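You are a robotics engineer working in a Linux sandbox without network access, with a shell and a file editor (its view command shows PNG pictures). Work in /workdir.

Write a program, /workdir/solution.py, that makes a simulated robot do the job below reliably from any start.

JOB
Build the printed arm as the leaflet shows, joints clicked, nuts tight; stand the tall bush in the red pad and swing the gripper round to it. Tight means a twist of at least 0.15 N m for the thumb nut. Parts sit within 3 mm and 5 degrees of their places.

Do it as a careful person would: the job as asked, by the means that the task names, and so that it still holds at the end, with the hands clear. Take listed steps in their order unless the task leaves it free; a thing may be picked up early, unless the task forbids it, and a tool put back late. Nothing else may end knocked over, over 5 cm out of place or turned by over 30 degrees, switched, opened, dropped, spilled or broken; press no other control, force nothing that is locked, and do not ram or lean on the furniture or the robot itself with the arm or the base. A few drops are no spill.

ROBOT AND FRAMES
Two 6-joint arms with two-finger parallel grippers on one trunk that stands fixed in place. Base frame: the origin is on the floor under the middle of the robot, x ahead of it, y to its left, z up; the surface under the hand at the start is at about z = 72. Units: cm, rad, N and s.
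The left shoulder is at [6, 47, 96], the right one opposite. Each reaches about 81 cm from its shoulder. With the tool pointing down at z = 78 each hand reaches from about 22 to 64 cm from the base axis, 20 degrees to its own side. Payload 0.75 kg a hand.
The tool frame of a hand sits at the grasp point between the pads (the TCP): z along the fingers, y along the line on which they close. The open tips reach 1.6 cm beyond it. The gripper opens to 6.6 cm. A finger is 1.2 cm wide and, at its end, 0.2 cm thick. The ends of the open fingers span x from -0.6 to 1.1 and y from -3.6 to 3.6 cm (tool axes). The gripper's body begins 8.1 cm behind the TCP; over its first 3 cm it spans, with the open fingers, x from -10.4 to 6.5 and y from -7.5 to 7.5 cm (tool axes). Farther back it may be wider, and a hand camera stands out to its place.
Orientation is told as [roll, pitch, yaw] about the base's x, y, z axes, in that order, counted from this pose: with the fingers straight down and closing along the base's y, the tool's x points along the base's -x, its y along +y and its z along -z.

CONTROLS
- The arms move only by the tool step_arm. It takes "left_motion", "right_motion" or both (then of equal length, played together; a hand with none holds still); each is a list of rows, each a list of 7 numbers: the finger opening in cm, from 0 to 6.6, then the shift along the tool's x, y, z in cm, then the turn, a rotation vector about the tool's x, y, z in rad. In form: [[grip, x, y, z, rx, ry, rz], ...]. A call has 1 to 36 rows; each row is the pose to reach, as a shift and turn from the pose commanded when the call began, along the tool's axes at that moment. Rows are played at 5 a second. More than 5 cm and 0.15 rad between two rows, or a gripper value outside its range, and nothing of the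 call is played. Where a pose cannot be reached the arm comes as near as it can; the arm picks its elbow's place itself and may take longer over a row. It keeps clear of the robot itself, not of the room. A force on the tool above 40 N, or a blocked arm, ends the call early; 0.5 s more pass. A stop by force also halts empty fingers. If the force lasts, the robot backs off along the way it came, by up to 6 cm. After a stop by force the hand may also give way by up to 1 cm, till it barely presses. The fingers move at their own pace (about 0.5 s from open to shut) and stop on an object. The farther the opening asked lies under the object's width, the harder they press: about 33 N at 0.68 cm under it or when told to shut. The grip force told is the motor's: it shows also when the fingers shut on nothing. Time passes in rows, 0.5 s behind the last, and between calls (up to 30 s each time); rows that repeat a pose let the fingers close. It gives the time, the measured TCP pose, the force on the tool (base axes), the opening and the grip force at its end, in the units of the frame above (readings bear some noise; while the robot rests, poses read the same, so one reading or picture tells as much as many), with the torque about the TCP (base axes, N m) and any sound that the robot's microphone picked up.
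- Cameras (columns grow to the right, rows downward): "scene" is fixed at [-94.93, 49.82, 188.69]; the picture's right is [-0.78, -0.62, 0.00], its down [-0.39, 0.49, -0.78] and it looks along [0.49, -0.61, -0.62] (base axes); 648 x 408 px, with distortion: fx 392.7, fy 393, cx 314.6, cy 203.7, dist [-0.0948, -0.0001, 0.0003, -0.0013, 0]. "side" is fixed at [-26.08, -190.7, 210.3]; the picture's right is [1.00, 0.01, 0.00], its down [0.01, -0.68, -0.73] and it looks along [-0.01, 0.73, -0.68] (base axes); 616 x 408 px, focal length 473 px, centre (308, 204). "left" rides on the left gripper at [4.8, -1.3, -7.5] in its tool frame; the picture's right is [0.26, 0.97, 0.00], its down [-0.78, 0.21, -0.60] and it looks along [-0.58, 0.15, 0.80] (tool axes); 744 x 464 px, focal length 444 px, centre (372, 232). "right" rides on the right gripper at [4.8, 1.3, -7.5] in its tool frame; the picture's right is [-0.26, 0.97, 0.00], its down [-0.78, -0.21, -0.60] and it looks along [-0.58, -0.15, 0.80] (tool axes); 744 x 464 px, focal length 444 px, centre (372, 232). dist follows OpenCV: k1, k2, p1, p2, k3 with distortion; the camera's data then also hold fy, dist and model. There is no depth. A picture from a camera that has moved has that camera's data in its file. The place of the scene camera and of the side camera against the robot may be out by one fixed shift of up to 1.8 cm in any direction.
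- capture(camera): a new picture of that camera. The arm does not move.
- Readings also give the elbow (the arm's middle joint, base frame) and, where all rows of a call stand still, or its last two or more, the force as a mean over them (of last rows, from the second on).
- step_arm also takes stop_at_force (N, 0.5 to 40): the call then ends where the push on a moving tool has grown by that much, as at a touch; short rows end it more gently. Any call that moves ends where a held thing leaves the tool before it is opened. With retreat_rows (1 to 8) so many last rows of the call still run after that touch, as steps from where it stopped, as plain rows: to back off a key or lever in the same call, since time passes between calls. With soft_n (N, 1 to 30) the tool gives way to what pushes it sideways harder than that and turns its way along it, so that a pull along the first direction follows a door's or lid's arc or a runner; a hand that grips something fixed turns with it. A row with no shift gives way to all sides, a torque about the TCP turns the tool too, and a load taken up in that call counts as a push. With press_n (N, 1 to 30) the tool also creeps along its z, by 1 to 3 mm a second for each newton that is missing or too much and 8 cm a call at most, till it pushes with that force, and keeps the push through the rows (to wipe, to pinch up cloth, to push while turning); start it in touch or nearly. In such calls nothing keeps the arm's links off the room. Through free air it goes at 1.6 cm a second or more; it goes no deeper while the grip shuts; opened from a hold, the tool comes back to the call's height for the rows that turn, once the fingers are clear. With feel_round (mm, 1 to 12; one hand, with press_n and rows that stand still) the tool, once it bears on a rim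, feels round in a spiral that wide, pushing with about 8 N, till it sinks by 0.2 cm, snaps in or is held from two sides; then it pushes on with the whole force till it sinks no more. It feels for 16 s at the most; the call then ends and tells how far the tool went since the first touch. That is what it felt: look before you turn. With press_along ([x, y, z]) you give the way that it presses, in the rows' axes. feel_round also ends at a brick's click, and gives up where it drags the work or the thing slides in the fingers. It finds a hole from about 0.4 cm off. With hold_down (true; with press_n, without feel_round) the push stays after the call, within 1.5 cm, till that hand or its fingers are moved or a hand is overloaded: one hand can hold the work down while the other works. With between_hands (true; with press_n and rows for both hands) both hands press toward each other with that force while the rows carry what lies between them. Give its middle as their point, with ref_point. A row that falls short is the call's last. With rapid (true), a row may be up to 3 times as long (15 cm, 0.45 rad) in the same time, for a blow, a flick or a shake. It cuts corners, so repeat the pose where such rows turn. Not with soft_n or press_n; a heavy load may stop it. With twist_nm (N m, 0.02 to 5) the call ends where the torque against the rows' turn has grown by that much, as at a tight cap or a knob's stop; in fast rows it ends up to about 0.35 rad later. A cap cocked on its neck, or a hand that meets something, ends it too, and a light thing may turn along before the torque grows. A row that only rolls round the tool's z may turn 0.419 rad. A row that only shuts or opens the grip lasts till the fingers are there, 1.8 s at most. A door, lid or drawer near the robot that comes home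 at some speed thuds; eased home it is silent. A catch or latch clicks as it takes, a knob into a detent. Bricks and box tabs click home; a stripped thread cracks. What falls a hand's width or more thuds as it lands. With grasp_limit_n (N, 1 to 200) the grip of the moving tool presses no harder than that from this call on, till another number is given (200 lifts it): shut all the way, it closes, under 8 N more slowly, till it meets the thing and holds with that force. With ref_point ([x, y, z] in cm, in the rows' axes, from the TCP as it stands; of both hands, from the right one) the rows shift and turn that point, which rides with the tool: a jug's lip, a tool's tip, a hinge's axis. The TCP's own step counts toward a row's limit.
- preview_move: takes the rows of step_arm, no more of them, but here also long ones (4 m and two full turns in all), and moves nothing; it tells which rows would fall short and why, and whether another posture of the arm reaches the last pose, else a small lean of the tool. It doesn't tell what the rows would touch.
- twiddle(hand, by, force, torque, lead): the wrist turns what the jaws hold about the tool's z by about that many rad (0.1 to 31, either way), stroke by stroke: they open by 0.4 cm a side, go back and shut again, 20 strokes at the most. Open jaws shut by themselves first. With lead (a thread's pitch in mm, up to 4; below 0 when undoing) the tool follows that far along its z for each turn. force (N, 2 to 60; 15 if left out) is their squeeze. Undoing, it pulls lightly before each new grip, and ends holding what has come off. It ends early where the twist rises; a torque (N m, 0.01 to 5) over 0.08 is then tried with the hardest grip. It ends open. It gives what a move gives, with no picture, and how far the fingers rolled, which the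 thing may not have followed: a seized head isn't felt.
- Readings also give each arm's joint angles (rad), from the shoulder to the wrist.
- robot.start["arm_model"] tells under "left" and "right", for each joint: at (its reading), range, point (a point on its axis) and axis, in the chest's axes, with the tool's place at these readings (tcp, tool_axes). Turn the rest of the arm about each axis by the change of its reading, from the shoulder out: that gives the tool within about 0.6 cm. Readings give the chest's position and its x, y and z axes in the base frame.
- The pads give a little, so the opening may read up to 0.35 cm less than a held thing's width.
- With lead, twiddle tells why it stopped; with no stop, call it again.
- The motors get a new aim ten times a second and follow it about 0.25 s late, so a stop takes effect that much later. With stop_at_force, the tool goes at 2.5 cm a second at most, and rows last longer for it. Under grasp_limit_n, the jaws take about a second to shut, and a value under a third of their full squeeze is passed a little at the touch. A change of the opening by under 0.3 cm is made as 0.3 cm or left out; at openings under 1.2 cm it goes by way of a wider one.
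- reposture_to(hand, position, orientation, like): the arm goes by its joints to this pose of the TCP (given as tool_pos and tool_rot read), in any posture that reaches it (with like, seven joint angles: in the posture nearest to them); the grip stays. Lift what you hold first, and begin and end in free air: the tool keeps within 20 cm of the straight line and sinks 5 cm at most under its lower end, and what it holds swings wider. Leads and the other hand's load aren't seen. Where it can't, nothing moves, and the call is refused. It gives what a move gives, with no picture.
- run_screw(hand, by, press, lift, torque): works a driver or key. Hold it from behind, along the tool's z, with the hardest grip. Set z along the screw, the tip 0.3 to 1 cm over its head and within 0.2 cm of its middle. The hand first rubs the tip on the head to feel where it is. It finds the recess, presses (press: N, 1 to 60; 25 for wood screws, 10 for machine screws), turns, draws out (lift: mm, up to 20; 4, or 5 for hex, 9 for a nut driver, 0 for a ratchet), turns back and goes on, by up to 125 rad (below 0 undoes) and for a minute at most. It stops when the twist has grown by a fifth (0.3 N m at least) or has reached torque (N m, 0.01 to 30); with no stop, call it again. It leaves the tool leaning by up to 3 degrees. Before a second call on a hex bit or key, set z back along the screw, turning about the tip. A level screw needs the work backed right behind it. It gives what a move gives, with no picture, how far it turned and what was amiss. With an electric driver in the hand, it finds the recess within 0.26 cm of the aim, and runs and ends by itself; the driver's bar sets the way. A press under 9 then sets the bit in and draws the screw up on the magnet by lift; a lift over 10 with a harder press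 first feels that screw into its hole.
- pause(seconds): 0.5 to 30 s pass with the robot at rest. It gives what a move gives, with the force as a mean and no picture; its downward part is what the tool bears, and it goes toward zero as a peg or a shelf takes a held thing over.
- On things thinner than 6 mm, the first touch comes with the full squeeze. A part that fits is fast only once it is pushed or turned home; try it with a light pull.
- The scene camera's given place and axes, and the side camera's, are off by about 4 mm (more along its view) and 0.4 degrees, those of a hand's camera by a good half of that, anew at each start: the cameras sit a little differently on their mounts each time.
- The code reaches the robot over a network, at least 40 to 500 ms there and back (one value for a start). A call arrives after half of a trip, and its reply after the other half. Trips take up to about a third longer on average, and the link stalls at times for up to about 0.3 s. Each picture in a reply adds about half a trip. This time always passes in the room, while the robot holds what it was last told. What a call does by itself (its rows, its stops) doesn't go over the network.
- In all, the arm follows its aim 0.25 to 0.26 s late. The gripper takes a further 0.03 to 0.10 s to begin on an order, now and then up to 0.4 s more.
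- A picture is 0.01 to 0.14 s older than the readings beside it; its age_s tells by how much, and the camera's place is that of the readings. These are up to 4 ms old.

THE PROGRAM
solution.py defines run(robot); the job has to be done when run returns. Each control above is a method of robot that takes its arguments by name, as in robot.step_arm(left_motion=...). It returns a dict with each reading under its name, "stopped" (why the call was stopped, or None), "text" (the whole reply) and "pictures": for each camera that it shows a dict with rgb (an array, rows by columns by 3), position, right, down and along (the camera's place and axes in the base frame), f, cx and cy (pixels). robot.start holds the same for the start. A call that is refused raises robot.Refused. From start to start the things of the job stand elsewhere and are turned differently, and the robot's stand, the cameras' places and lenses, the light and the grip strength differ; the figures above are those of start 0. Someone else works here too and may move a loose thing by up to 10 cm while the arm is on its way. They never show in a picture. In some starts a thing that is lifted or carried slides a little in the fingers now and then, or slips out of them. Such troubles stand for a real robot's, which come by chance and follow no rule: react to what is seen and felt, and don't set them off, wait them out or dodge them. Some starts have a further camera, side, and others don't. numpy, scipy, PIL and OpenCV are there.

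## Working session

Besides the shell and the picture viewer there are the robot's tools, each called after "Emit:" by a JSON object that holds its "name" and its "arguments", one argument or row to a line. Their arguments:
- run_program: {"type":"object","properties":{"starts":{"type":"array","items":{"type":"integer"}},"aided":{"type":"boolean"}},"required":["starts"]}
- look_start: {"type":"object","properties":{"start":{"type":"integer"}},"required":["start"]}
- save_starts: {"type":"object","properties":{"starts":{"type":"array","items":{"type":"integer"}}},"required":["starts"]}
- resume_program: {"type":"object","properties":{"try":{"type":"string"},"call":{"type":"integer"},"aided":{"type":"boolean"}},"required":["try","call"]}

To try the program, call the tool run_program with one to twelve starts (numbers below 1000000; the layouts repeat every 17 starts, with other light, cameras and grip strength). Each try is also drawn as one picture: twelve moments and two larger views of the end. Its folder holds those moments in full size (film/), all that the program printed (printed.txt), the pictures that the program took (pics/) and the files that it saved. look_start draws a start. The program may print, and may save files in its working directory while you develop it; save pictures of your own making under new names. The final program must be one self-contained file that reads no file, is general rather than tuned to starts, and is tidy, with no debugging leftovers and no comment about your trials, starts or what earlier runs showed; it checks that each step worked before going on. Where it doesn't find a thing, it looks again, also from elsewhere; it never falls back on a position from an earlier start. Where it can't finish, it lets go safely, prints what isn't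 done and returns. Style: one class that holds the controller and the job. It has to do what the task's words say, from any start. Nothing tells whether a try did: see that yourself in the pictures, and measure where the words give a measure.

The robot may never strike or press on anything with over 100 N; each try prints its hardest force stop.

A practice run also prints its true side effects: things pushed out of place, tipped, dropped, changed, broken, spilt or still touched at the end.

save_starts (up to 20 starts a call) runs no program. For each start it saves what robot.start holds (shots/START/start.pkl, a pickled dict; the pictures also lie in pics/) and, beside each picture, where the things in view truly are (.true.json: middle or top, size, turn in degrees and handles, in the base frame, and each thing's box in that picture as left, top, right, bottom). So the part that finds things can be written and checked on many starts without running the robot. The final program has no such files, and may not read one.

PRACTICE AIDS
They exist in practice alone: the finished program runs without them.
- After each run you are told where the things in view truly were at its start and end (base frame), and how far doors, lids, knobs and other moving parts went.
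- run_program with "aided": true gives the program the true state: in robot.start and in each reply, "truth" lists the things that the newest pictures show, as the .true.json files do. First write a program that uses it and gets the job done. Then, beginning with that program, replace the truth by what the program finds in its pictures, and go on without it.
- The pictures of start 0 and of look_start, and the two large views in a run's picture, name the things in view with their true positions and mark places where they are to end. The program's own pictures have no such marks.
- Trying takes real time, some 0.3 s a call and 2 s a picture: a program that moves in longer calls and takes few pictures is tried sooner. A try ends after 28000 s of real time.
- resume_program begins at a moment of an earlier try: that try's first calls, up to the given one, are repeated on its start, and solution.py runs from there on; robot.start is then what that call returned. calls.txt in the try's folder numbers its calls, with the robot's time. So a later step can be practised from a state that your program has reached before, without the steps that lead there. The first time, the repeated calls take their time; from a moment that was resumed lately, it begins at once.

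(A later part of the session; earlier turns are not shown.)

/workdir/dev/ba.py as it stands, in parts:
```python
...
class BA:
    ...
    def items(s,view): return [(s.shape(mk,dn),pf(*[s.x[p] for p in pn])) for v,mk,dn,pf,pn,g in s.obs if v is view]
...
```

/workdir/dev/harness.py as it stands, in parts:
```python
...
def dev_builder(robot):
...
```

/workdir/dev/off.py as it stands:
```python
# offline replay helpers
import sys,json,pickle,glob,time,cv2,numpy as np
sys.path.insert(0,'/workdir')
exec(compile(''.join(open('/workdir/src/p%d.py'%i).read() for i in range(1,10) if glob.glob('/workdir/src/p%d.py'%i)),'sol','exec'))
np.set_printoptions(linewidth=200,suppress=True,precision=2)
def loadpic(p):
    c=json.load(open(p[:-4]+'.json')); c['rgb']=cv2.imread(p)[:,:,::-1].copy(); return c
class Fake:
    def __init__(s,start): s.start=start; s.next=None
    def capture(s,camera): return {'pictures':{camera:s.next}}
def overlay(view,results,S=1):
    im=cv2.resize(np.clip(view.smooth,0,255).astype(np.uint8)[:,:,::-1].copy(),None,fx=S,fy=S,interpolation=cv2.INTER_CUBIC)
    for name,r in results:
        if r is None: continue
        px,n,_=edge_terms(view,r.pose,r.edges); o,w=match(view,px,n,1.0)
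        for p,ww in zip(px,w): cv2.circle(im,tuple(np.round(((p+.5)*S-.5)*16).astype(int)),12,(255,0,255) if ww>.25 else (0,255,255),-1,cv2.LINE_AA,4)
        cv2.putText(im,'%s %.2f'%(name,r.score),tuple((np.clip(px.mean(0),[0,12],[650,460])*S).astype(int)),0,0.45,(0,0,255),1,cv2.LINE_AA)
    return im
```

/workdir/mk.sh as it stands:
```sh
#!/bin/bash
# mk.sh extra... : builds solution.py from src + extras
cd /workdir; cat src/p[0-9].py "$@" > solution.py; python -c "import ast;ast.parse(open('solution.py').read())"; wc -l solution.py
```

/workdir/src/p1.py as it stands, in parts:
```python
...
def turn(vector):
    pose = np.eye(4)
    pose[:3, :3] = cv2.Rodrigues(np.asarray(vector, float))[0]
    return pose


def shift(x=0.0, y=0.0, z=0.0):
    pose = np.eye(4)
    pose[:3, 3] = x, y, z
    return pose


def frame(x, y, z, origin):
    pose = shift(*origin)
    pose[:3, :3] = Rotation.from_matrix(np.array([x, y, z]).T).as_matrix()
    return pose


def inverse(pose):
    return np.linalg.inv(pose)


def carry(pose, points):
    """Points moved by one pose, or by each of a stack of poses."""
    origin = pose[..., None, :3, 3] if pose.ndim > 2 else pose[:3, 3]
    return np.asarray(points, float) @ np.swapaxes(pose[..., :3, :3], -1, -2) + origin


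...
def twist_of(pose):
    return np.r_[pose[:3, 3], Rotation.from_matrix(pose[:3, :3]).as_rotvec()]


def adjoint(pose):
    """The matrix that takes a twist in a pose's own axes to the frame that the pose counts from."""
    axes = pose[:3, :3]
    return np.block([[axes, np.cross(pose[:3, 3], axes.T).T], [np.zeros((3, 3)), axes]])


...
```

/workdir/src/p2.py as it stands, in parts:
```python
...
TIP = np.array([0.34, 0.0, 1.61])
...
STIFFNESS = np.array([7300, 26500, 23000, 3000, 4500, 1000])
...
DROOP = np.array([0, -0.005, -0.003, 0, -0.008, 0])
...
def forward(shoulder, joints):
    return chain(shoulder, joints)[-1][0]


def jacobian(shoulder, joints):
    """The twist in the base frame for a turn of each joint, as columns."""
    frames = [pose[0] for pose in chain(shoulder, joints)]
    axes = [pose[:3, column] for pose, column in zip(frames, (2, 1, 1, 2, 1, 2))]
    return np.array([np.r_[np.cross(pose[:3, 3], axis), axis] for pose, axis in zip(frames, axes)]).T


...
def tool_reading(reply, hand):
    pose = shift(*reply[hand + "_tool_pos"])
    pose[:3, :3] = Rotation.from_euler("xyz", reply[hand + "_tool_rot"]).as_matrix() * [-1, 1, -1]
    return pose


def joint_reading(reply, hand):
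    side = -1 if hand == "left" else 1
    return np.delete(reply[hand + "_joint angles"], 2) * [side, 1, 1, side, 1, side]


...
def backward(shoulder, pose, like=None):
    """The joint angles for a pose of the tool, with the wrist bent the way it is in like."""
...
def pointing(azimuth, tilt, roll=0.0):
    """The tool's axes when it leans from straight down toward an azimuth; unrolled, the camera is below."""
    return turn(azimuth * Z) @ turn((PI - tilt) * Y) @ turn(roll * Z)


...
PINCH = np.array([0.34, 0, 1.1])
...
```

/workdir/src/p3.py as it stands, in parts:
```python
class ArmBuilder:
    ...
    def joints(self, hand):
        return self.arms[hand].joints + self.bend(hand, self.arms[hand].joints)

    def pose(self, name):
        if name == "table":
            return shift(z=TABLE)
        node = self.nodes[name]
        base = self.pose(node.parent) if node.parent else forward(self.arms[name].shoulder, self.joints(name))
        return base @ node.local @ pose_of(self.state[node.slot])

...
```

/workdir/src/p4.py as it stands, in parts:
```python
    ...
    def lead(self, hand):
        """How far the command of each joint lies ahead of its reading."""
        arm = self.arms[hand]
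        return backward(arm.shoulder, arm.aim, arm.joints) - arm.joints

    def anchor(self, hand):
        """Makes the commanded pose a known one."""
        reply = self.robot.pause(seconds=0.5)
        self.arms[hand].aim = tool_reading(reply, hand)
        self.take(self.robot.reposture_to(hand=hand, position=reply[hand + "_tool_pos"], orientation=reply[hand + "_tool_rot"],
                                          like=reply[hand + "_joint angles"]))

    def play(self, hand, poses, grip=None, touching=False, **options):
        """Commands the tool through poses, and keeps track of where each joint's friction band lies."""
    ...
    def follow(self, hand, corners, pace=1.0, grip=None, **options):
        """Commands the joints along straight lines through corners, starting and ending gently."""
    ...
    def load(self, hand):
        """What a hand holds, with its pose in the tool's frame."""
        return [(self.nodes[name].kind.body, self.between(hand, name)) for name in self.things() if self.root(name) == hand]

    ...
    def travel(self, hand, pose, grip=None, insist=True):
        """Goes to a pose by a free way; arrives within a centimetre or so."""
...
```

```bash
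cd /workdir; cat > dev/t27.py <<'E'
from off import *
L=[json.loads(l) for l in open('runs/014_start0/leads.txt')]
for l in L[:12]: print(l[0],l[4],np.round(l[5],4).tolist(),np.array(l[6])*1000)
st,log=pickle.load(open('runs/010_start24/log.pkl','rb'))
files=[f for f in sorted(glob.glob('runs/010_start24/pics/*.png')) if '000_' not in f]
def fr(p): return frame(p['right'],p['down'],p['along'],p['position'])
print({k:v for k,v in json.load(open(files[0][:-4]+'.json')).items()}); print({k:v for k,v in st['pictures']['right'].items() if k!='rgb'})
for f,l in zip(files,log):
    h=l[0]; m0=inverse(tool_reading(st,h))@fr(st['pictures'][h]); m=inverse(tool_reading(l[4],h))@fr(json.load(open(f[:-4]+'.json')))
    sh=np.array([6,47 if h=='left' else -47,96.])
    print(h,twist_of(m@inverse(m0))*[10,10,10,1e3,1e3,1e3],(backward(sh,tool_reading(l[4],h))-joint_reading(l[4],h))*1000)
E
python dev/t27.py
```

```text
96 3 [-0.6388, 0.7789, 1.1609, -0.7736, 0.6799, 1.232] [ -2.83  -0.28  -1.31  39.82 -19.55 -23.93]
97 1 [-0.6422, 0.7783, 1.1606, -0.7679, 0.6866, 1.2273] [-3.46 -0.55 -0.26  5.69  6.66 -4.68]
98 4 [-0.6303, 0.808, 1.1564, -0.8392, 0.6975, 1.2953] [ 11.9   29.69  -4.17 -71.28  10.9   68.03]
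101 3 [-0.6315, 0.8008, 1.1797, -0.8674, 0.6747, 1.3303] [ -3.15  -3.7   13.56 -16.07 -20.26  26.78]
102 3 [-0.6314, 0.7986, 1.1832, -0.8753, 0.6688, 1.3395] [ 0.07 -2.21  3.51 -7.82 -5.95  9.19]
103 4 [-0.6257, 0.7724, 1.1719, -0.8462, 0.7065, 1.3015] [  5.72 -26.25 -11.3   29.08  37.75 -38.02]
104 3 [-0.6366, 0.7685, 1.172, -0.8301, 0.6779, 1.2955] [-10.95  -3.92   0.06  16.06 -28.56  -6.04]
105 4 [-0.6284, 0.7658, 1.1851, -0.828, 0.6911, 1.2765] [  8.21  -2.66  13.15   2.16  13.12 -18.96]
106 4 [-0.6346, 0.7742, 1.1721, -0.845, 0.6866, 1.3028] [ -6.14   8.44 -13.08 -17.01  -4.48  26.25]
109 3 [-0.6268, 0.7754, 1.1697, -0.8442, 0.6927, 1.2981] [  5.79   4.58 -10.57   7.97   8.41 -12.87]
110 3 [-0.6308, 0.7789, 1.1674, -0.8271, 0.7056, 1.2866] [ -4.02   3.52  -2.31  17.03  12.9  -11.53]
111 4 [-0.6307, 0.778, 1.1878, -0.8413, 0.6832, 1.3006] [  0.08  -0.96  20.42 -14.22 -22.36  13.96]
{'position': [27.16, -4.45, 103.11], 'right': [-0.0445, 0.9988, 0.0199], 'down': [0.743, 0.0198, 0.669], 'along': [0.6678, 0.0446, -0.743], 'f': 444.2, 'cx': 372.0, 'cy': 232.0, 'age_s': 0.028}
{'position': array([ 26.85, -14.53, 112.13]), 'right': array([ 0.25,  0.97, -0.02]), 'down': array([ 0.78, -0.19,  0.59]), 'along': array([ 0.57, -0.16, -0.81]), 'f': 444.2, 'cx': 372.0, 'cy': 232.0, 'age_s': 0.017}
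right [-0.37  0.05 -0.15  1.87 -0.99  1.43] [-0.53 -2.96  3.87  1.55 -1.69 -1.  ]
right [ 0.17 -0.06 -0.08 -0.38  0.09 -0.6 ] [ 0.38 -0.3   1.46 -1.36 -0.46  3.02]
right [-0.33 -0.06  0.1  -0.11  0.89  0.14] [ 0.03 -2.71  2.62 -1.6  -1.51  1.48]
right [-0.09 -0.17  0.21 -0.25 -0.42  0.49] [ 0.8  -0.29  0.27 -1.64  0.5   1.18]
right [-0.3   0.19 -0.15  0.37 -0.5   0.38] [-0.5  -2.65  3.73 -0.62 -0.41  0.74]
right [-0.04  0.05  0.18  1.69 -0.77  0.19] [-0.94  0.09 -0.47  0.58  1.12 -1.02]
left [-0.19  0.56 -0.26  1.23  1.16  0.28] [-0.86 -2.12  2.84  1.41 -1.6  -2.48]
left [-0.35  0.51 -0.1   0.53  0.03 -0.99] [ 0.31 -1.11  2.85  1.04 -0.48  1.1 ]
left [-0.26  0.16  0.09  1.14  1.91  0.87] [-0.09 -0.75  1.82  0.33 -1.19 -2.68]
left [ 0.18  0.49 -0.35  1.2   0.88 -0.64] [ 0.88 -0.94  1.31 -0.42  0.27  0.99]
left [ 0.23  0.   -0.53  0.86  0.24  0.73] [ 0.55 -0.55  0.91 -0.58  0.42 -1.82]
left [ 0.57  0.22 -0.56  1.38  1.52  0.37] [-0.31 -1.32  2.81  0.47 -0.88 -1.71]
```

```bash
cd /workdir; : > dev/resume.txt; cat > dev/e13.py <<'E'
def run(robot):
    b=dev_builder(robot); h='left'; arm=b.arms[h]; log=[]
    r0=robot.pause(seconds=0.5); b.anchor(h); r1=robot.pause(seconds=0.5)
    b.log('anchor',twist_of(inverse(arm.aim)@forward(arm.shoulder,arm.joints))*[10,10,10,1e3,1e3,1e3],b.lead(h)*1000,r0[h+'_tool_pos'],r1[h+'_tool_pos'])
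    arm.aim=forward(arm.shoulder,arm.joints)
    q=np.array([-0.63,0.66,1.16,-0.84,0.75,1.29])
    b.follow(h,[q])
    def go(c,tag,n=2,pic=False):
        r=b.play(h,[forward(arm.shoulder,c)]*n); p=None
        if pic: p=robot.capture(camera=h)['pictures'][h]; p={k:v for k,v in p.items() if k!='rgb'}
        log.append((tag,c.copy(),tool_reading(r,h),joint_reading(r,h),p,r[h+'_force']))
    for j,F in enumerate((6,18,16,6,6,6)):
        e=np.eye(6)[j]/1000
        go(q-e*(F+15),j); go(q+e*F,j)
        for k in range(1,11): go(q+e*(F+0.7*k),j,pic=j<3)
        for k in range(1,int(F*2/1.5)+6): go(q+e*(F+7-1.5*k),j)
        go(q,j)
    r=b.play(h,[forward(arm.shoulder,q+np.array([0,-0.03,0,0,0,0])*k) for k in range(1,5)],stop_at_force=0.5); b.log(r['stopped'])
    b.follow(h,[q])
    for j,F in enumerate((6,18,16,6,6,6)):
        e=np.eye(6)[j]/1000
        go(q-e*(F+15),10+j); go(q+e*(F+7),10+j); go(q,10+j)
    pickle.dump(log,open('log.pkl','wb'))
E
./mk.sh dev/harness.py dev/e13.py; cat dev/plot.py
```

```text
1453 solution.py
import numpy as np,cv2
COL=[(200,0,0),(0,120,255),(0,0,0),(0,160,0),(0,0,220),(200,0,200)]
def plot(series,w=330,h=220,title='',dots=True,line=True):
    im=np.full((h,w,3),255,np.uint8);S=[(np.arange(len(s)),np.array(s,float)) if not isinstance(s,tuple) else (np.array(s[0],float),np.array(s[1],float)) for s in series]
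    xs=np.concatenate([s[0] for s in S]);ys=np.concatenate([s[1] for s in S]);x0,x1,y0,y1=np.nanmin(xs),np.nanmax(xs),np.nanmin(ys),np.nanmax(ys)
    f=lambda x,y:np.c_[8+(x-x0)/(x1-x0+1e-12)*(w-16),h-8-(y-y0)/(y1-y0+1e-12)*(h-16)].astype(np.int32)
    if y0<0<y1: cv2.polylines(im,[f(np.array([x0,x1]),np.zeros(2))],False,(190,190,190))
    for (x,y),c in zip(S,COL*5):
        p=f(x,y)
        if line: cv2.polylines(im,[p],False,c,1,cv2.LINE_AA)
        if dots:
            for q in p: cv2.circle(im,tuple(int(a) for a in q),2,c,-1)
    cv2.putText(im,'%s %.3g'%(title,y1),(2,12),0,.4,(0,0,0));cv2.putText(im,'%.3g   x %.3g..%.3g'%(y0,x0,x1),(2,h-3),0,.4,(0,0,0));cv2.rectangle(im,(0,0),(w-1,h-1),(0,0,0));return im
def grid(rows,out): cv2.imwrite(out,np.vstack([np.hstack(r) for r in rows]))
```

Emit:
{"name": "run_program", "arguments": {
  "starts": [0]
}}

```text
start 0: the program ran to its end; ended at 307 s after 240 calls; force stops 0; side effects: none; picture: runs/015_start0/film.png
truly, at the start (base frame, cm): arm foot middle [55.3, 15.9, 73.2], turned -66.0 degrees; gear motor middle [43.8, 7.7, 73.9], turned -120.0 degrees; motor clamp middle [31.3, -3.5, 72.5], turned -93.0 degrees; tall bush middle [29.1, -19.5, 73.8], turned -100.0 degrees; arm column middle [63.6, 7.4, 76.6], turned -106.0 degrees; shoulder bracket middle [67.9, 16.5, 75.6], turned -92.0 degrees; upper arm middle [55.1, -27.5, 73.6], turned -90.0 degrees; forearm middle [48.8, -25.5, 73.2], turned -12.0 degrees; elbow cap middle [32.5, -13.1, 72.7], turned -96.0 degrees; gripper body middle [38.9, -21.4, 73.2], turned -101.0 degrees; gripper finger middle [37.1, -28.5, 72.6], turned -93.0 degrees; gripper finger middle [37.1, -32.9, 72.6], turned -78.0 degrees; thumb nut middle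 [40.7, 29.3, 72.7], turned 143.0 degrees; thumb nut middle [35.4, 8.6, 72.7], turned -177.0 degrees; thumb nut middle [41.4, 22.0, 72.7], turned -163.0 degrees; thumb nut middle [35.8, 20.8, 72.7], turned -177.0 degrees
truly, at the end (base frame, cm): arm foot middle [55.3, 15.9, 73.2], turned -66.0 degrees; gear motor middle [43.8, 7.7, 73.9], turned -120.0 degrees; motor clamp middle [31.3, -3.5, 72.5], turned -93.0 degrees; tall bush middle [29.1, -19.5, 73.8], turned -100.0 degrees; arm column middle [63.6, 7.4, 76.6], turned -106.0 degrees; shoulder bracket middle [67.9, 16.5, 75.6], turned -92.0 degrees; upper arm middle [55.1, -27.5, 73.6], turned -90.0 degrees; forearm middle [48.8, -25.5, 73.2], turned -12.0 degrees; elbow cap middle [32.5, -13.1, 72.7], turned -96.0 degrees; gripper body middle [38.9, -21.4, 73.2], turned -101.0 degrees; gripper finger middle [37.1, -28.5, 72.6], turned -93.0 degrees; gripper finger middle [37.1, -32.9, 72.6], turned -78.0 degrees; thumb nut middle [40.7, 29.3, 72.7], turned 143.0 degrees; thumb nut middle [35.4, 8.6, 72.7], turned -177.0 degrees; thumb nut middle [41.4, 22.0, 72.7], turned -163.0 degrees; thumb nut middle [35.8, 20.8, 72.7], turned -177.0 degrees
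```

```bash
cd /workdir; cat runs/015_start0/log.txt; cat > dev/t28.py <<'E'
from off import *
np.set_printoptions(precision=1)
log=pickle.load(open('runs/015_start0/log.pkl','rb')); sh=np.array([6,47,96.]); q=np.array([-0.63,0.66,1.16,-0.84,0.75,1.29])
for j in list(range(6))+list(range(10,16)):
    L=[l for l in log if l[0]==j]; i=j%10
    print(j,'cmd ',np.array([(l[1]-q)[i] for l in L])*1000)
    print('  read',np.array([(l[3]-q)[i] for l in L])*1000)
    if j<6: print('  tool',np.array([(backward(sh,l[2])-q)[i] for l in L])*1000)
E
python dev/t28.py
```

```text
2 4 anchor [-0.42 -0.03  2.   -4.    3.    0.05] [-0.65 -4.91  0.3  -0.17 -0.38 -0.68] [32.55, 13.76, 101.4] [32.58, 13.77, 101.16]
189 281    ! step_arm stopped in row 1 (left hand): the force on the tool changed by as much as was asked; the commanded pose now lies on the row's line, as far along as the tool got ['stopped in row 1 (left hand)']
189 281 stopped in row 1 (left hand): the force on the tool changed by as much as was asked; the commanded pose now lies on the row's line, as far along as the tool got
0 cmd  [-21.    6.    6.7   7.4   8.1   8.8   9.5  10.2  10.9  11.6  12.3  13.   11.5  10.    8.5   7.    5.5   4.    2.5   1.   -0.5  -2.   -3.5  -5.   -6.5   0. ]
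  read [-18.   7.   7.   7.   7.   9.   9.   9.  10.  10.  10.  12.  12.  12.  12.  12.  10.   7.   7.   5.   2.   2.   2.  -2.  -2.  -2.]
  tool [-18.3   6.8   6.6   6.5   6.6   7.8   8.7   8.6  10.7  10.   10.8  13.1  13.3  12.6  12.8  12.6  10.3   8.3   7.9   4.6   2.1   1.4   0.8  -1.   -1.1  -1.5]
1 cmd  [-33.   18.   18.7  19.4  20.1  20.8  21.5  22.2  22.9  23.6  24.3  25.   23.5  22.   20.5  19.   17.5  16.   14.5  13.   11.5  10.    8.5   7.    5.5   4.    2.5   1.   -0.5  -2.   -3.5  -5.   -6.5
  -8.   -9.5 -11.  -12.5 -14.  -15.5 -17.  -18.5   0. ]
  read [ 0. 22. 26. 26. 26. 28. 28. 33. 35. 35. 35. 35. 36. 36. 36. 36. 36. 36. 36. 36. 36. 35. 35. 35. 35. 33. 33. 33. 33. 31. 31. 31. 29. 28. 28. 26. 26. 24. 22. 21. 19. 19.]
  tool [-0.6 20.6 23.6 24.2 25.3 24.5 26.4 31.1 32.6 32.1 32.6 33.1 34.6 35.6 35.6 35.2 35.3 35.3 34.4 34.5 34.  34.9 33.8 33.8 33.  32.  31.  30.3 30.9 30.3 29.6 29.3 28.9 27.  25.9 25.3 24.6 22.8 19.2
 18.9 19.1 18.7]
2 cmd  [-31.   16.   16.7  17.4  18.1  18.8  19.5  20.2  20.9  21.6  22.3  23.   21.5  20.   18.5  17.   15.5  14.   12.5  11.    9.5   8.    6.5   5.    3.5   2.    0.5  -1.   -2.5  -4.   -5.5  -7.   -8.5
 -10.  -11.5 -13.  -14.5 -16.    0. ]
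  read [-24.  15.  15.  18.  23.  25.  25.  25.  25.  23.  25.  25.  25.  25.  25.  23.  20.  20.  15.  13.  13.  13.  13.  11.  11.   4.   4.   2.   2.   1.  -5.  -6. -10. -10. -12. -13. -13. -13.  -1.]
  tool [-22.9  17.3  18.6  20.2  23.4  25.2  27.2  27.2  25.8  26.3  26.8  26.5  27.1  28.5  26.5  25.8  22.8  21.9  15.2  15.   14.1  13.4  14.2  15.3  12.7   6.4   4.3   5.9   5.8   4.   -2.2  -2.9  -6.7
  -7.6  -8.5  -9.2 -11.5 -12.7   1.1]
3 cmd  [-21.    6.    6.7   7.4   8.1   8.8   9.5  10.2  10.9  11.6  12.3  13.   11.5  10.    8.5   7.    5.5   4.    2.5   1.   -0.5  -2.   -3.5  -5.   -6.5   0. ]
  read [-12.   7.   9.   9.   9.   9.   9.   9.   9.  11.  11.  11.  11.  11.  11.  11.  11.  11.  11.  11.  11.   4.   4.   4.   4.   4.]
  tool [-12.6   6.4   6.9   6.8   6.7   7.3   7.9   9.2   9.1   8.8   8.6   8.3   7.8   7.8  11.3  11.3   9.7   9.2   9.4   9.3   9.    2.8   5.    5.1   1.9   3.2]
4 cmd  [-21.    6.    6.7   7.4   8.1   8.8   9.5  10.2  10.9  11.6  12.3  13.   11.5  10.    8.5   7.    5.5   4.    2.5   1.   -0.5  -2.   -3.5  -5.   -6.5   0. ]
  read [-13.   7.   9.   9.   9.  13.  13.  13.  13.  13.  13.  13.  14.  14.  16.  16.  16.  20.  20.  20.   6.  11.  14.  14.  14.  14.]
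  tool [-13.9   6.6   8.1  10.2   9.8  13.9  13.2  12.8   8.1  10.8  10.6  13.2  12.8  13.   16.3  15.9  16.1  17.   19.7  19.4   4.5  10.8  11.7  15.1  15.7  13.2]
5 cmd  [-21.    6.    6.7   7.4   8.1   8.8   9.5  10.2  10.9  11.6  12.3  13.   11.5  10.    8.5   7.    5.5   4.    2.5   1.   -0.5  -2.   -3.5  -5.   -6.5   0. ]
  read [-30.   3.   3.   3.   3.   3.   3.   3.   3.   3.   3.   3.   3.   3.   3.   3.   7.   7.   5.   5.   3.   3.   3. -19. -19.   0.]
  tool [-30.9   3.9   3.2   3.    3.3   5.2   5.7   6.    6.    6.3   6.5   6.5   4.7   4.7   4.7   4.7   5.3   5.7   7.    8.1   4.6   4.6   4.6 -16.9 -16.8  -0. ]
10 cmd  [-21.  13.   0.]
  read [-19.  14.   2.]
11 cmd  [-33.  25.   0.]
  read [-16.  10.  14.]
12 cmd  [-31.  23.   0.]
  read [-39.   6.   4.]
13 cmd  [-21.  13.   0.]
  read [-13.  16.   9.]
14 cmd  [-21.  13.   0.]
  read [-24.   9.   2.]
15 cmd  [-21.  13.   0.]
  read [-21.   3.   2.]
```

```bash
cd /workdir; cat > dev/t28.py <<'E'
from off import *
np.set_printoptions(precision=1)
log=pickle.load(open('runs/015_start0/log.pkl','rb')); sh=np.array([6,47,96.]); q=np.array([-0.63,0.66,1.16,-0.84,0.75,1.29])
P0=forward(sh,q)
def tw(P): return np.r_[(P[:3,3]-P0[:3,3])*10,twist_of(inverse(P0)@P)[3:]*1000]
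for j in (4,5):
    for l in [l for l in log if l[0]==j][:: 1]: print(j,round((l[1]-q)[j]*1000,1),((l[3]-q)*1000).round().astype(int),tw(forward(sh,l[1])),tw(l[2]))
for f in sorted(glob.glob('shots/*/start.pkl'))[:8]:
    s=pickle.load(open(f,'rb')); print(s['left_tool_pos'],np.array(s['left_tool_rot'])*1000,np.array(s['right_tool_rot'])*1000)
E
python dev/t28.py
```

```text
4 -21.0 [  3  21  -5   4 -13   2] [  4.   -0.    1.3 -20.2  -5.8   0. ] [  4.6   1.5 -10.8  -8.6  11.4  -6.1]
4 6.0 [ 3 21 -3 -1  7  5] [-1.1  0.  -0.4  5.8  1.7  0. ] [  0.1   1.2 -12.   13.9  12.5  -7.4]
4 6.7 [ 3 21 -3 -1  9  5] [-1.3  0.  -0.4  6.4  1.9 -0. ] [ -0.    1.2 -12.3  14.7  14.4  -6.5]
4 7.4 [ 3 21 -3 -1  9  5] [-1.4  0.  -0.4  7.1  2.1  0. ] [ -0.2   1.3 -12.5  16.7  14.4  -6.5]
4 8.1 [ 3 21 -1 -1  9  5] [-1.5  0.  -0.5  7.8  2.2  0. ] [ -0.3   1.5 -12.6  16.7  14.4  -6.5]
4 8.8 [ 3 21 -1  2 13  0] [-1.7  0.  -0.5  8.5  2.4  0. ] [ -0.9   1.6 -13.3  19.5  19.  -11.1]
4 9.5 [ 3 21 -1  2 13  0] [-1.8  0.  -0.6  9.1  2.6  0. ] [ -1.1   1.6 -13.4  19.5  19.  -11.1]
4 10.2 [ 3 21 -1  2 13  0] [-1.9  0.  -0.6  9.8  2.8 -0. ] [ -1.2   1.6 -13.5  19.5  19.  -11.1]
4 10.9 [ 3 21 -1  2 13  0] [-2.1  0.1 -0.7 10.5  3.   0. ] [ -1.3   1.7 -13.6  17.   18.2 -12.5]
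4 11.6 [ 3 21 -1  4 13  0] [-2.2  0.1 -0.7 11.1  3.2 -0. ] [ -1.4   1.7 -13.6  19.   18.2 -12.5]
4 12.3 [ 3 21 -1  4 13  0] [-2.3  0.1 -0.7 11.8  3.4 -0. ] [ -1.4   1.7 -13.7  19.   18.2 -12.5]
4 13.0 [ 3 21  1  4 13  0] [-2.5  0.1 -0.8 12.5  3.6  0. ] [ -1.5   1.9 -13.7  19.8  21.1 -11.5]
4 11.5 [ 3 21  1  4 14  0] [-2.2  0.1 -0.7 11.   3.2  0. ] [ -1.6   1.9 -13.8  19.8  21.1 -11.5]
4 10.0 [ 3 21  1  4 14  0] [-1.9  0.  -0.6  9.6  2.8  0. ] [ -1.7   1.9 -13.8  20.5  20.  -11. ]
4 8.5 [ 3 21  1  6 16 -5] [-1.6  0.  -0.5  8.2  2.4 -0. ] [ -2.    2.1 -14.1  22.7  22.4 -14. ]
4 7.0 [ 2 21 -1  6 16 -5] [-1.3  0.  -0.4  6.7  1.9 -0. ] [ -2.    2.  -13.9  22.2  22.2 -12.7]
4 5.5 [ 2 21 -1  6 16 -5] [-1.   0.  -0.3  5.3  1.5 -0. ] [ -2.    2.  -13.8  22.2  22.2 -12.7]
4 4.0 [ 2 21 -1  7 20 -7] [-0.8  0.  -0.2  3.8  1.1  0. ] [ -2.3   2.1 -14.1  23.7  22.3 -14. ]
4 2.5 [  2  21  -6   9  20 -11] [-0.5  0.  -0.2  2.4  0.7  0. ] [ -1.7   1.7 -12.6  22.7  22.4 -14. ]
4 1.0 [  2  21 -10   9  20 -11] [-0.2  0.  -0.1  1.   0.3  0. ] [ -1.2   1.1 -11.3  21.7  18.1 -11.9]
4 -0.5 [ 3 21 -6  4  6  0] [ 0.1 -0.   0.  -0.5 -0.1  0. ] [  1.1   1.  -11.1   8.9  14.5  -7.1]
4 -2.0 [ 3 21 -6  7 11 -5] [ 0.4 -0.   0.1 -1.9 -0.6  0. ] [  0.3   1.2 -11.5  14.   16.9 -10. ]
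4 -3.5 [  3  21  -8  11  14 -11] [ 0.7 -0.   0.2 -3.4 -1.   0. ] [ -0.    1.3 -11.5  14.7  18.1 -11.8]
4 -5.0 [  3  21 -10  11  14 -11] [ 1.  -0.   0.3 -4.8 -1.4 -0. ] [  0.1   1.2 -11.3  16.3  18.9 -10.5]
4 -6.5 [  3  21 -10  11  14 -11] [ 1.2 -0.   0.4 -6.2 -1.8  0. ] [  0.2   1.1 -11.1  16.3  18.9 -10.5]
4 0.0 [  3  21 -12  11  14 -11] [ 0.  0.  0. -0. -0. -0.] [  0.3   1.1 -11.   14.3  19.  -10.4]
5 -21.0 [  3  21 -10  11  14 -30] [  0.   0.   0.  -0.  -0. -21.] [  0.4   1.1 -11.   14.1  19.2 -29.8]
5 6.0 [ 3 21 -5  0 11  3] [-0.  0.  0. -0. -0.  6.] [ -0.1   1.  -12.1  13.9  14.5  -7.1]
5 6.7 [ 3 21 -5  2 11  3] [ 0.   0.   0.  -0.  -0.   6.7] [ -0.1   1.2 -12.3  13.5  16.3  -5.6]
5 7.4 [ 3 21 -5  2 11  3] [ 0.   0.   0.  -0.  -0.   7.4] [ -0.    1.2 -12.3  13.5  16.3  -5.6]
5 8.1 [ 3 21 -5  4 11  3] [ 0.   0.   0.  -0.  -0.   8.1] [ -0.    1.2 -12.4  13.5  16.3  -5.6]
5 8.8 [ 3 21 -5  4  9  3] [ 0.   0.   0.  -0.  -0.   8.8] [ -0.    1.3 -12.4  15.   16.1  -4.3]
5 9.5 [ 3 21 -5  4  9  3] [ 0.   0.   0.  -0.  -0.   9.5] [ -0.1   1.3 -12.5  15.   16.1  -4.3]
5 10.2 [ 3 21 -5  4  9  3] [ 0.   0.   0.  -0.  -0.  10.2] [ -0.1   1.3 -12.6  15.   16.1  -4.3]
5 10.9 [ 3 21 -5  4  9  3] [ 0.   0.   0.  -0.  -0.  10.9] [ -0.1   1.3 -12.6  15.   16.1  -4.3]
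5 11.6 [ 3 21 -5  4  9  3] [ 0.   0.   0.  -0.  -0.  11.6] [ -0.1   1.4 -12.6  15.   16.1  -4.3]
5 12.3 [ 3 21 -5  4  9  3] [-0.   0.   0.  -0.  -0.  12.3] [ -0.2   1.4 -12.6  15.   16.1  -4.3]
5 13.0 [ 3 21 -5  4  9  3] [ 0.  0.  0. -0. -0. 13.] [ -0.2   1.4 -12.6  15.   16.1  -4.3]
5 11.5 [ 2 21 -3  4  9  3] [ 0.   0.   0.  -0.  -0.  11.5] [ -0.2   1.4 -12.6  16.   17.1  -4.2]
5 10.0 [ 2 21 -3  4  9  3] [ 0.  0.  0. -0. -0. 10.] [ -0.2   1.4 -12.6  16.   17.1  -4.2]
5 8.5 [ 2 21 -3  4  9  3] [ 0.   0.   0.  -0.  -0.   8.5] [ -0.2   1.4 -12.6  16.   17.1  -4.2]
5 7.0 [ 2 21 -3  4  9  3] [ 0.  0.  0. -0. -0.  7.] [ -0.2   1.4 -12.6  16.   17.1  -4.2]
5 5.5 [ 2 21 -3  4  9  7] [ 0.   0.   0.  -0.  -0.   5.5] [ -0.2   1.4 -12.6  14.3  17.9  -2.2]
5 4.0 [ 2 21 -3  4  9  7] [ 0.  0.  0. -0. -0.  4.] [ -0.2   1.5 -12.6  14.3  17.9  -2.2]
5 2.5 [ 2 21 -3  4  4  5] [ 0.   0.   0.  -0.  -0.   2.5] [  0.5   1.3 -12.8  10.6  16.   -3. ]
5 1.0 [ 2 21 -1  4  4  5] [ 0.  0.  0. -0. -0.  1.] [  0.4   1.4 -13.   11.6  16.   -3. ]
5 -0.5 [ 2 21 -1  4  4  3] [-0.   0.   0.  -0.  -0.  -0.5] [  0.3   1.4 -13.1  10.7  16.4  -6.2]
5 -2.0 [ 2 21 -1  4  4  3] [ 0.  0.  0. -0. -0. -2.] [  0.3   1.4 -13.1  10.7  16.4  -6.2]
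5 -3.5 [ 2 21 -1  4  4  3] [ 0.   0.   0.  -0.  -0.  -3.5] [  0.3   1.4 -13.1  10.7  16.4  -6.2]
5 -5.0 [  2  21  -1   7   9 -19] [ 0.  0.  0. -0. -0. -5.] [ -0.4   1.8 -13.4  14.5  19.7 -25.2]
5 -6.5 [  2  21  -3   7   9 -19] [ 0.   0.   0.  -0.  -0.  -6.5] [ -0.5   1.7 -13.2  15.3  19.6 -24.6]
5 0.0 [ 2 21 -3  2 11  0] [ 0.  0.  0. -0. -0. -0.] [ -0.8   1.1 -12.5  17.8  16.8  -9.4]
[32.55, 13.76, 101.4] [14.  9. -2.] [-11.  12.   3.]
[33.07, 12.43, 100.83] [14.  9. -4.] [-12.   7.   3.]
[33.44, 11.24, 97.83] [12. 10. -5.] [-11.  10.   3.]
[31.57, 15.91, 103.84] [12. 10. -2.] [-14.  10.   3.]
[33.05, 12.32, 102.18] [13. 10. -4.] [-12.  11.   3.]
[32.79, 13.18, 103.87] [14. 10. -2.] [-12.   7.   3.]
[33.61, 10.56, 97.83] [12. 10. -4.] [-10.  11.   3.]
[33.39, 11.45, 104.31] [14.  8. -5.] [-10.  10.   4.]
```

```bash
cd /workdir; cat > dev/e13.py <<'E'
from scipy.optimize import lsq_linear
def step_A(b,h,P,o):
    arm=b.arms[h]; now=b.pose(h); e=carry(P,PINCH)-carry(now,PINCH)
    return b.play(h,[shift(*e)@arm.aim]*o.get('rows',1),touching=True)
def step_B(b,h,P,o):
    arm=b.arms[h]; now=b.pose(h)@shift(*PINCH); e=twist_of(inverse(now)@P@shift(*PINCH))
    J=adjoint(inverse(now))@jacobian(arm.shoulder,b.joints(h)); W=np.array([1,1,1,o['w'],o['w'],o['w']])
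    lo=np.full(6,-1.);hi=-lo
    for j in o['keep']:
        if arm.way[j]>0: lo[j]=0
        else: hi[j]=0
    d=lsq_linear(np.r_[J*W[:,None],np.eye(6)*o['lam']],np.r_[e*W,np.zeros(6)],(lo,hi)).x
    c=backward(arm.shoulder,arm.aim,arm.joints); rev=(d*arm.way<0)&(np.abs(d)>0.0008)
    c=c+d*(rev|(d*arm.way>0))+rev*np.sign(d)*2*np.array(o['F'])/1000; arm.way=np.where(rev,np.sign(d),arm.way)
    return b.play(h,[forward(arm.shoulder,c)]*o.get('rows',1),touching=True)
def run(robot):
    b=dev_builder(robot); h='left'; arm=b.arms[h]; log=[]; rng=np.random.default_rng(0)
    arm.aim=forward(arm.shoulder,arm.joints+DROOP)
    cases=[(np.array([-0.63,0.80,1.16,-0.84,0.70,1.29]),-Z),(np.array([-0.63,0.55,1.1,-0.4,0.6,0.5]),-Z),(np.array([-0.63,0.35,1.6,0.9,0.7,-0.8]),np.array([np.cos(.27),np.sin(.27),0])),(np.array([-0.63,0.4,1.7,0,1.0,0]),-Z)]
    ctl=[('A',step_A,{}),('B3',step_B,dict(w=3,lam=3,keep=(1,2),F=(2.5,12,8,3,3,5))),('B3n',step_B,dict(w=3,lam=3,keep=(1,2),F=(2,12,8,0,0,0))),('B8',step_B,dict(w=8,lam=2,keep=(1,2),F=(2,12,8,1.5,1.5,3)))]
    for ci,(q,d) in enumerate(cases):
        q=q+[0.4,0,0,0,0,0]; d=carry(turn(0.4*Z),d)
        for name,f,o in ctl:
            for rep in range(3):
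                T=forward(arm.shoulder,q+rng.normal(size=6)*0.02)
                b.follow(h,[backward(arm.shoulder,shift(*-d*7)@T)]); q0=arm.joints
                b.follow(h,[backward(arm.shoulder,shift(*-d*3)@T)],0.5); arm.way=np.sign(arm.joints-q0+1e-9)
                for k in range(14):
                    m=carry(b.pose(h),PINCH)-carry(T,PINCH); a=m@d
                    log.append((ci,name,rep,k,a,m-a*d,twist_of(inverse(T)@b.pose(h))[3:],b.lead(h),arm.joints))
                    if a>0.3: break
                    f(b,h,shift(*d*(a+0.3))@T,o)
    pickle.dump(log,open('log.pkl','wb'))
E
./mk.sh dev/harness.py dev/e13.py; cat > dev/t29.py <<'E'
from off import *
np.set_printoptions(precision=1)
log=pickle.load(open(sys.argv[1]+'/log.pkl','rb'))
for ci in sorted({l[0] for l in log}):
  for name in dict.fromkeys(l[1] for l in log):
    L=[l for l in log if l[0]==ci and l[1]==name]; E=np.array([norm(l[5])*10 for l in L if l[3]>=4]); R=np.array([norm(l[6])*57 for l in L if l[3]>=4])
    print(ci,name,'lat rms %.2f max %.2f rot %.1f step %.1f+-%.1f'%(np.sqrt(np.mean(E**2)),E.max(),R.mean(),*(lambda s:(s.mean(),s.std()))(np.array([(b[4]-a[4])*10 for a,b in zip(L,L[1:]) if b[3]>=3]))),np.array([norm(l[5])*10 for l in L if l[2]==1]))
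E
```

```text
1463 solution.py
```

Emit:
{"name": "run_program", "arguments": {
  "starts": [0]
}}

```text
start 0: the program ran to its end; ended at 772 s after 597 calls; force stops 0; side effects: none; picture: runs/016_start0/film.png
truly, at the start (base frame, cm): arm foot middle [55.3, 15.9, 73.2], turned -66.0 degrees; gear motor middle [43.8, 7.7, 73.9], turned -120.0 degrees; motor clamp middle [31.3, -3.5, 72.5], turned -93.0 degrees; tall bush middle [29.1, -19.5, 73.8], turned -100.0 degrees; arm column middle [63.6, 7.4, 76.6], turned -106.0 degrees; shoulder bracket middle [67.9, 16.5, 75.6], turned -92.0 degrees; upper arm middle [55.1, -27.5, 73.6], turned -90.0 degrees; forearm middle [48.8, -25.5, 73.2], turned -12.0 degrees; elbow cap middle [32.5, -13.1, 72.7], turned -96.0 degrees; gripper body middle [38.9, -21.4, 73.2], turned -101.0 degrees; gripper finger middle [37.1, -28.5, 72.6], turned -93.0 degrees; gripper finger middle [37.1, -32.9, 72.6], turned -78.0 degrees; thumb nut middle [40.7, 29.3, 72.7], turned 143.0 degrees; thumb nut middle [35.4, 8.6, 72.7], turned -177.0 degrees; thumb nut middle [41.4, 22.0, 72.7], turned -163.0 degrees; thumb nut middle [35.8, 20.8, 72.7], turned -177.0 degrees
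truly, at the end (base frame, cm): arm foot middle [55.3, 15.9, 73.2], turned -66.0 degrees; gear motor middle [43.8, 7.7, 73.9], turned -120.0 degrees; motor clamp middle [31.3, -3.5, 72.5], turned -93.0 degrees; tall bush middle [29.1, -19.5, 73.8], turned -100.0 degrees; arm column middle [63.6, 7.4, 76.6], turned -106.0 degrees; shoulder bracket middle [67.9, 16.5, 75.6], turned -92.0 degrees; upper arm middle [55.1, -27.5, 73.6], turned -90.0 degrees; forearm middle [48.8, -25.5, 73.2], turned -12.0 degrees; elbow cap middle [32.5, -13.1, 72.7], turned -96.0 degrees; gripper body middle [38.9, -21.4, 73.2], turned -101.0 degrees; gripper finger middle [37.1, -28.5, 72.6], turned -93.0 degrees; gripper finger middle [37.1, -32.9, 72.6], turned -78.0 degrees; thumb nut middle [40.7, 29.3, 72.7], turned 143.0 degrees; thumb nut middle [35.4, 8.6, 72.7], turned -177.0 degrees; thumb nut middle [41.4, 22.0, 72.7], turned -163.0 degrees; thumb nut middle [35.8, 20.8, 72.7], turned -177.0 degrees
```

```bash
cd /workdir; cat runs/016_start0/log.txt | head; python dev/t29.py runs/016_start0
```

```text
0 A lat rms 1.36 max 2.90 rot 0.9 step 2.6+-1.8 [2.8 3.3 0.5 0.9 2.  0.7 1.  1.  0.8 0.8 0.8 1.3]
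0 B3 lat rms 0.92 max 2.31 rot 1.0 step 3.1+-1.5 [2.5 2.8 1.8 0.6 2.3 1.2 0.8 0.7 1.8 1.  0.2]
0 B3n lat rms 1.13 max 2.55 rot 0.9 step 3.2+-1.3 [1.5 0.9 1.  1.6 1.5 2.6 1.  1.1 1.  0.4 0.5 0.5]
0 B8 lat rms 0.96 max 1.76 rot 0.3 step 2.9+-1.2 [1.3 1.3 0.7 1.  0.7 0.8 1.6 0.4 1.4 0.4 0.6 1.2]
1 A lat rms 0.74 max 2.02 rot 1.2 step 1.8+-1.5 [0.3 0.3 0.4 0.5 0.4 0.6 0.5 0.8 0.2 0.5 0.7 1.1]
1 B3 lat rms 0.65 max 1.56 rot 1.6 step 2.7+-1.1 [4.2 0.7 1.1 1.3 0.1 0.6]
1 B3n lat rms 0.50 max 0.70 rot 1.5 step 2.9+-1.6 [3.1 0.7 0.7 0.3 0.3 0.1]
1 B8 lat rms 1.20 max 1.76 rot 0.4 step 3.4+-1.6 [1.7 0.5 1.6 1.  0.4]
2 A lat rms 0.72 max 1.41 rot 1.2 step 3.0+-0.6 [5.9 1.2 1.1 0.8 1.  0.3 1.  0.7 0.4 0.3 0.8 1.4 0.7 0.4]
2 B3 lat rms 1.01 max 2.14 rot 0.9 step 2.9+-0.6 [5.5 1.1 2.2 0.8 2.1 0.3 1.2 1.  0.2 0.2 0.7 0.2 0.6 1.2]
2 B3n lat rms 0.88 max 1.71 rot 0.8 step 2.9+-0.7 [6.  0.9 0.6 0.4 0.9 0.5 0.7 0.7 0.3 0.1 1.3 1.6 1.7 0.1]
2 B8 lat rms 1.04 max 2.61 rot 0.3 step 3.0+-0.6 [5.2 1.2 1.1 0.6 1.4 0.7 0.9 0.6 0.3 0.1 1.  0.4 1.3 1. ]
3 A lat rms 0.97 max 2.04 rot 0.3 step 3.0+-0.8 [1.4 1.5 1.4 1.5 1.3 1.  0.8 0.9 1.4 0.9 1.  1.  0.2]
3 B3 lat rms 0.86 max 1.85 rot 0.7 step 2.8+-0.5 [1.5 0.8 0.8 0.5 0.5 0.4 1.2 0.5 0.6 0.6 0.3 0.5 0.4]
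3 B3n lat rms 0.85 max 1.86 rot 0.6 step 3.0+-0.8 [2.9 0.6 0.7 0.5 0.6 1.1 0.9 0.  0.2 0.1 0.5 0.6 0.8]
3 B8 lat rms 1.01 max 2.02 rot 0.3 step 3.1+-1.0 [1.2 2.1 0.8 0.9 0.6 1.2 0.6 1.  0.8 0.6 1.1 0.8 0.7]cat: runs/016_start0/log.txt: No such file or directory
```

```bash
cd /workdir; cat > dev/e11.py <<'E'
def run(robot):
    b=dev_builder(robot); log=[]; h='right'; arm=b.arms[h]
    arm.aim=forward(arm.shoulder,arm.joints+DROOP)
    for x,y,az,tilt in ((48,-44,0.9,0.6),(48,-44,-0.9,0.6),(44,-44,0,0.0),(30,-36,0.4,-0.5)):
        P=shift(x,y,72+2.5)@pointing(az,tilt)@shift(*-TIP)
        try: b.travel(h,P,0)
        except RuntimeError as e: b.log(e); continue
        for k in range(16):
            z=b.pose(h)[2,3]; l0=b.lead(h) if k==0 else l1; l1=b.lead(h)
            b.play(h,[shift(z=-0.1*(n+1))@arm.aim for n in range(3)])
            if k>1 and z-b.pose(h)[2,3]<0.08: break
        q0=arm.joints.copy(); J=jacobian(arm.shoulder,q0); p=carry(forward(arm.shoulder,q0),TIP)
        for F in (3,8,14,20,26,31):
            F=-Z*F; tau=J.T@np.r_[F,np.cross(p,F)]
            b.follow(h,[q0+l0+tau/STIFFNESS],0.15,touching=True); r=b.play(h,[arm.aim]*3,touching=True)
            W=-np.array(r[h+'_mean force']); pp=carry(forward(arm.shoulder,arm.joints),TIP)
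            b.log(F[2],'F',-W,'M',r[h+'_moment'],'dq',(arm.joints-q0)*1000,'lead',(b.lead(h)-l0)*1000,'tau',jacobian(arm.shoulder,arm.joints).T@np.r_[W,np.cross(pp,W)]/100,'slip',(pp-p)*10)
        b.log(q0); b.follow(h,[q0],0.3,touching=True); b.follow(h,[backward(arm.shoulder,shift(z=6)@P)],0.5)
E
./mk.sh dev/harness.py dev/e11.py
```

```text
1448 solution.py
```

Emit:
{"name": "run_program", "arguments": {
  "starts": [0]
}}

```text
start 0: the program ran to its end; ended at 157 s after 91 calls; force stops 6, the hardest at 54 N; side effects: none; picture: runs/017_start0/film.png
truly, at the start (base frame, cm): arm foot middle [55.3, 15.9, 73.2], turned -66.0 degrees; gear motor middle [43.8, 7.7, 73.9], turned -120.0 degrees; motor clamp middle [31.3, -3.5, 72.5], turned -93.0 degrees; tall bush middle [29.1, -19.5, 73.8], turned -100.0 degrees; arm column middle [63.6, 7.4, 76.6], turned -106.0 degrees; shoulder bracket middle [67.9, 16.5, 75.6], turned -92.0 degrees; upper arm middle [55.1, -27.5, 73.6], turned -90.0 degrees; forearm middle [48.8, -25.5, 73.2], turned -12.0 degrees; elbow cap middle [32.5, -13.1, 72.7], turned -96.0 degrees; gripper body middle [38.9, -21.4, 73.2], turned -101.0 degrees; gripper finger middle [37.1, -28.5, 72.6], turned -93.0 degrees; gripper finger middle [37.1, -32.9, 72.6], turned -78.0 degrees; thumb nut middle [40.7, 29.3, 72.7], turned 143.0 degrees; thumb nut middle [35.4, 8.6, 72.7], turned -177.0 degrees; thumb nut middle [41.4, 22.0, 72.7], turned -163.0 degrees; thumb nut middle [35.8, 20.8, 72.7], turned -177.0 degrees
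truly, at the end (base frame, cm): arm foot middle [55.3, 15.9, 73.2], turned -66.0 degrees; gear motor middle [43.8, 7.7, 73.9], turned -120.0 degrees; motor clamp middle [31.3, -3.5, 72.5], turned -93.0 degrees; tall bush middle [29.1, -19.5, 73.8], turned -100.0 degrees; arm column middle [63.6, 7.4, 76.6], turned -106.0 degrees; shoulder bracket middle [67.9, 16.5, 75.6], turned -92.0 degrees; upper arm middle [55.1, -27.5, 73.6], turned -90.0 degrees; forearm middle [48.8, -25.5, 73.2], turned -12.0 degrees; elbow cap middle [32.5, -13.1, 72.7], turned -96.0 degrees; gripper body middle [38.9, -21.4, 73.2], turned -101.0 degrees; gripper finger middle [37.1, -28.5, 72.6], turned -93.0 degrees; gripper finger middle [37.1, -32.9, 72.6], turned -78.0 degrees; thumb nut middle [40.7, 29.3, 72.7], turned 143.0 degrees; thumb nut middle [35.4, 8.6, 72.7], turned -177.0 degrees; thumb nut middle [41.4, 22.0, 72.7], turned -163.0 degrees; thumb nut middle [35.8, 20.8, 72.7], turned -177.0 degrees
```

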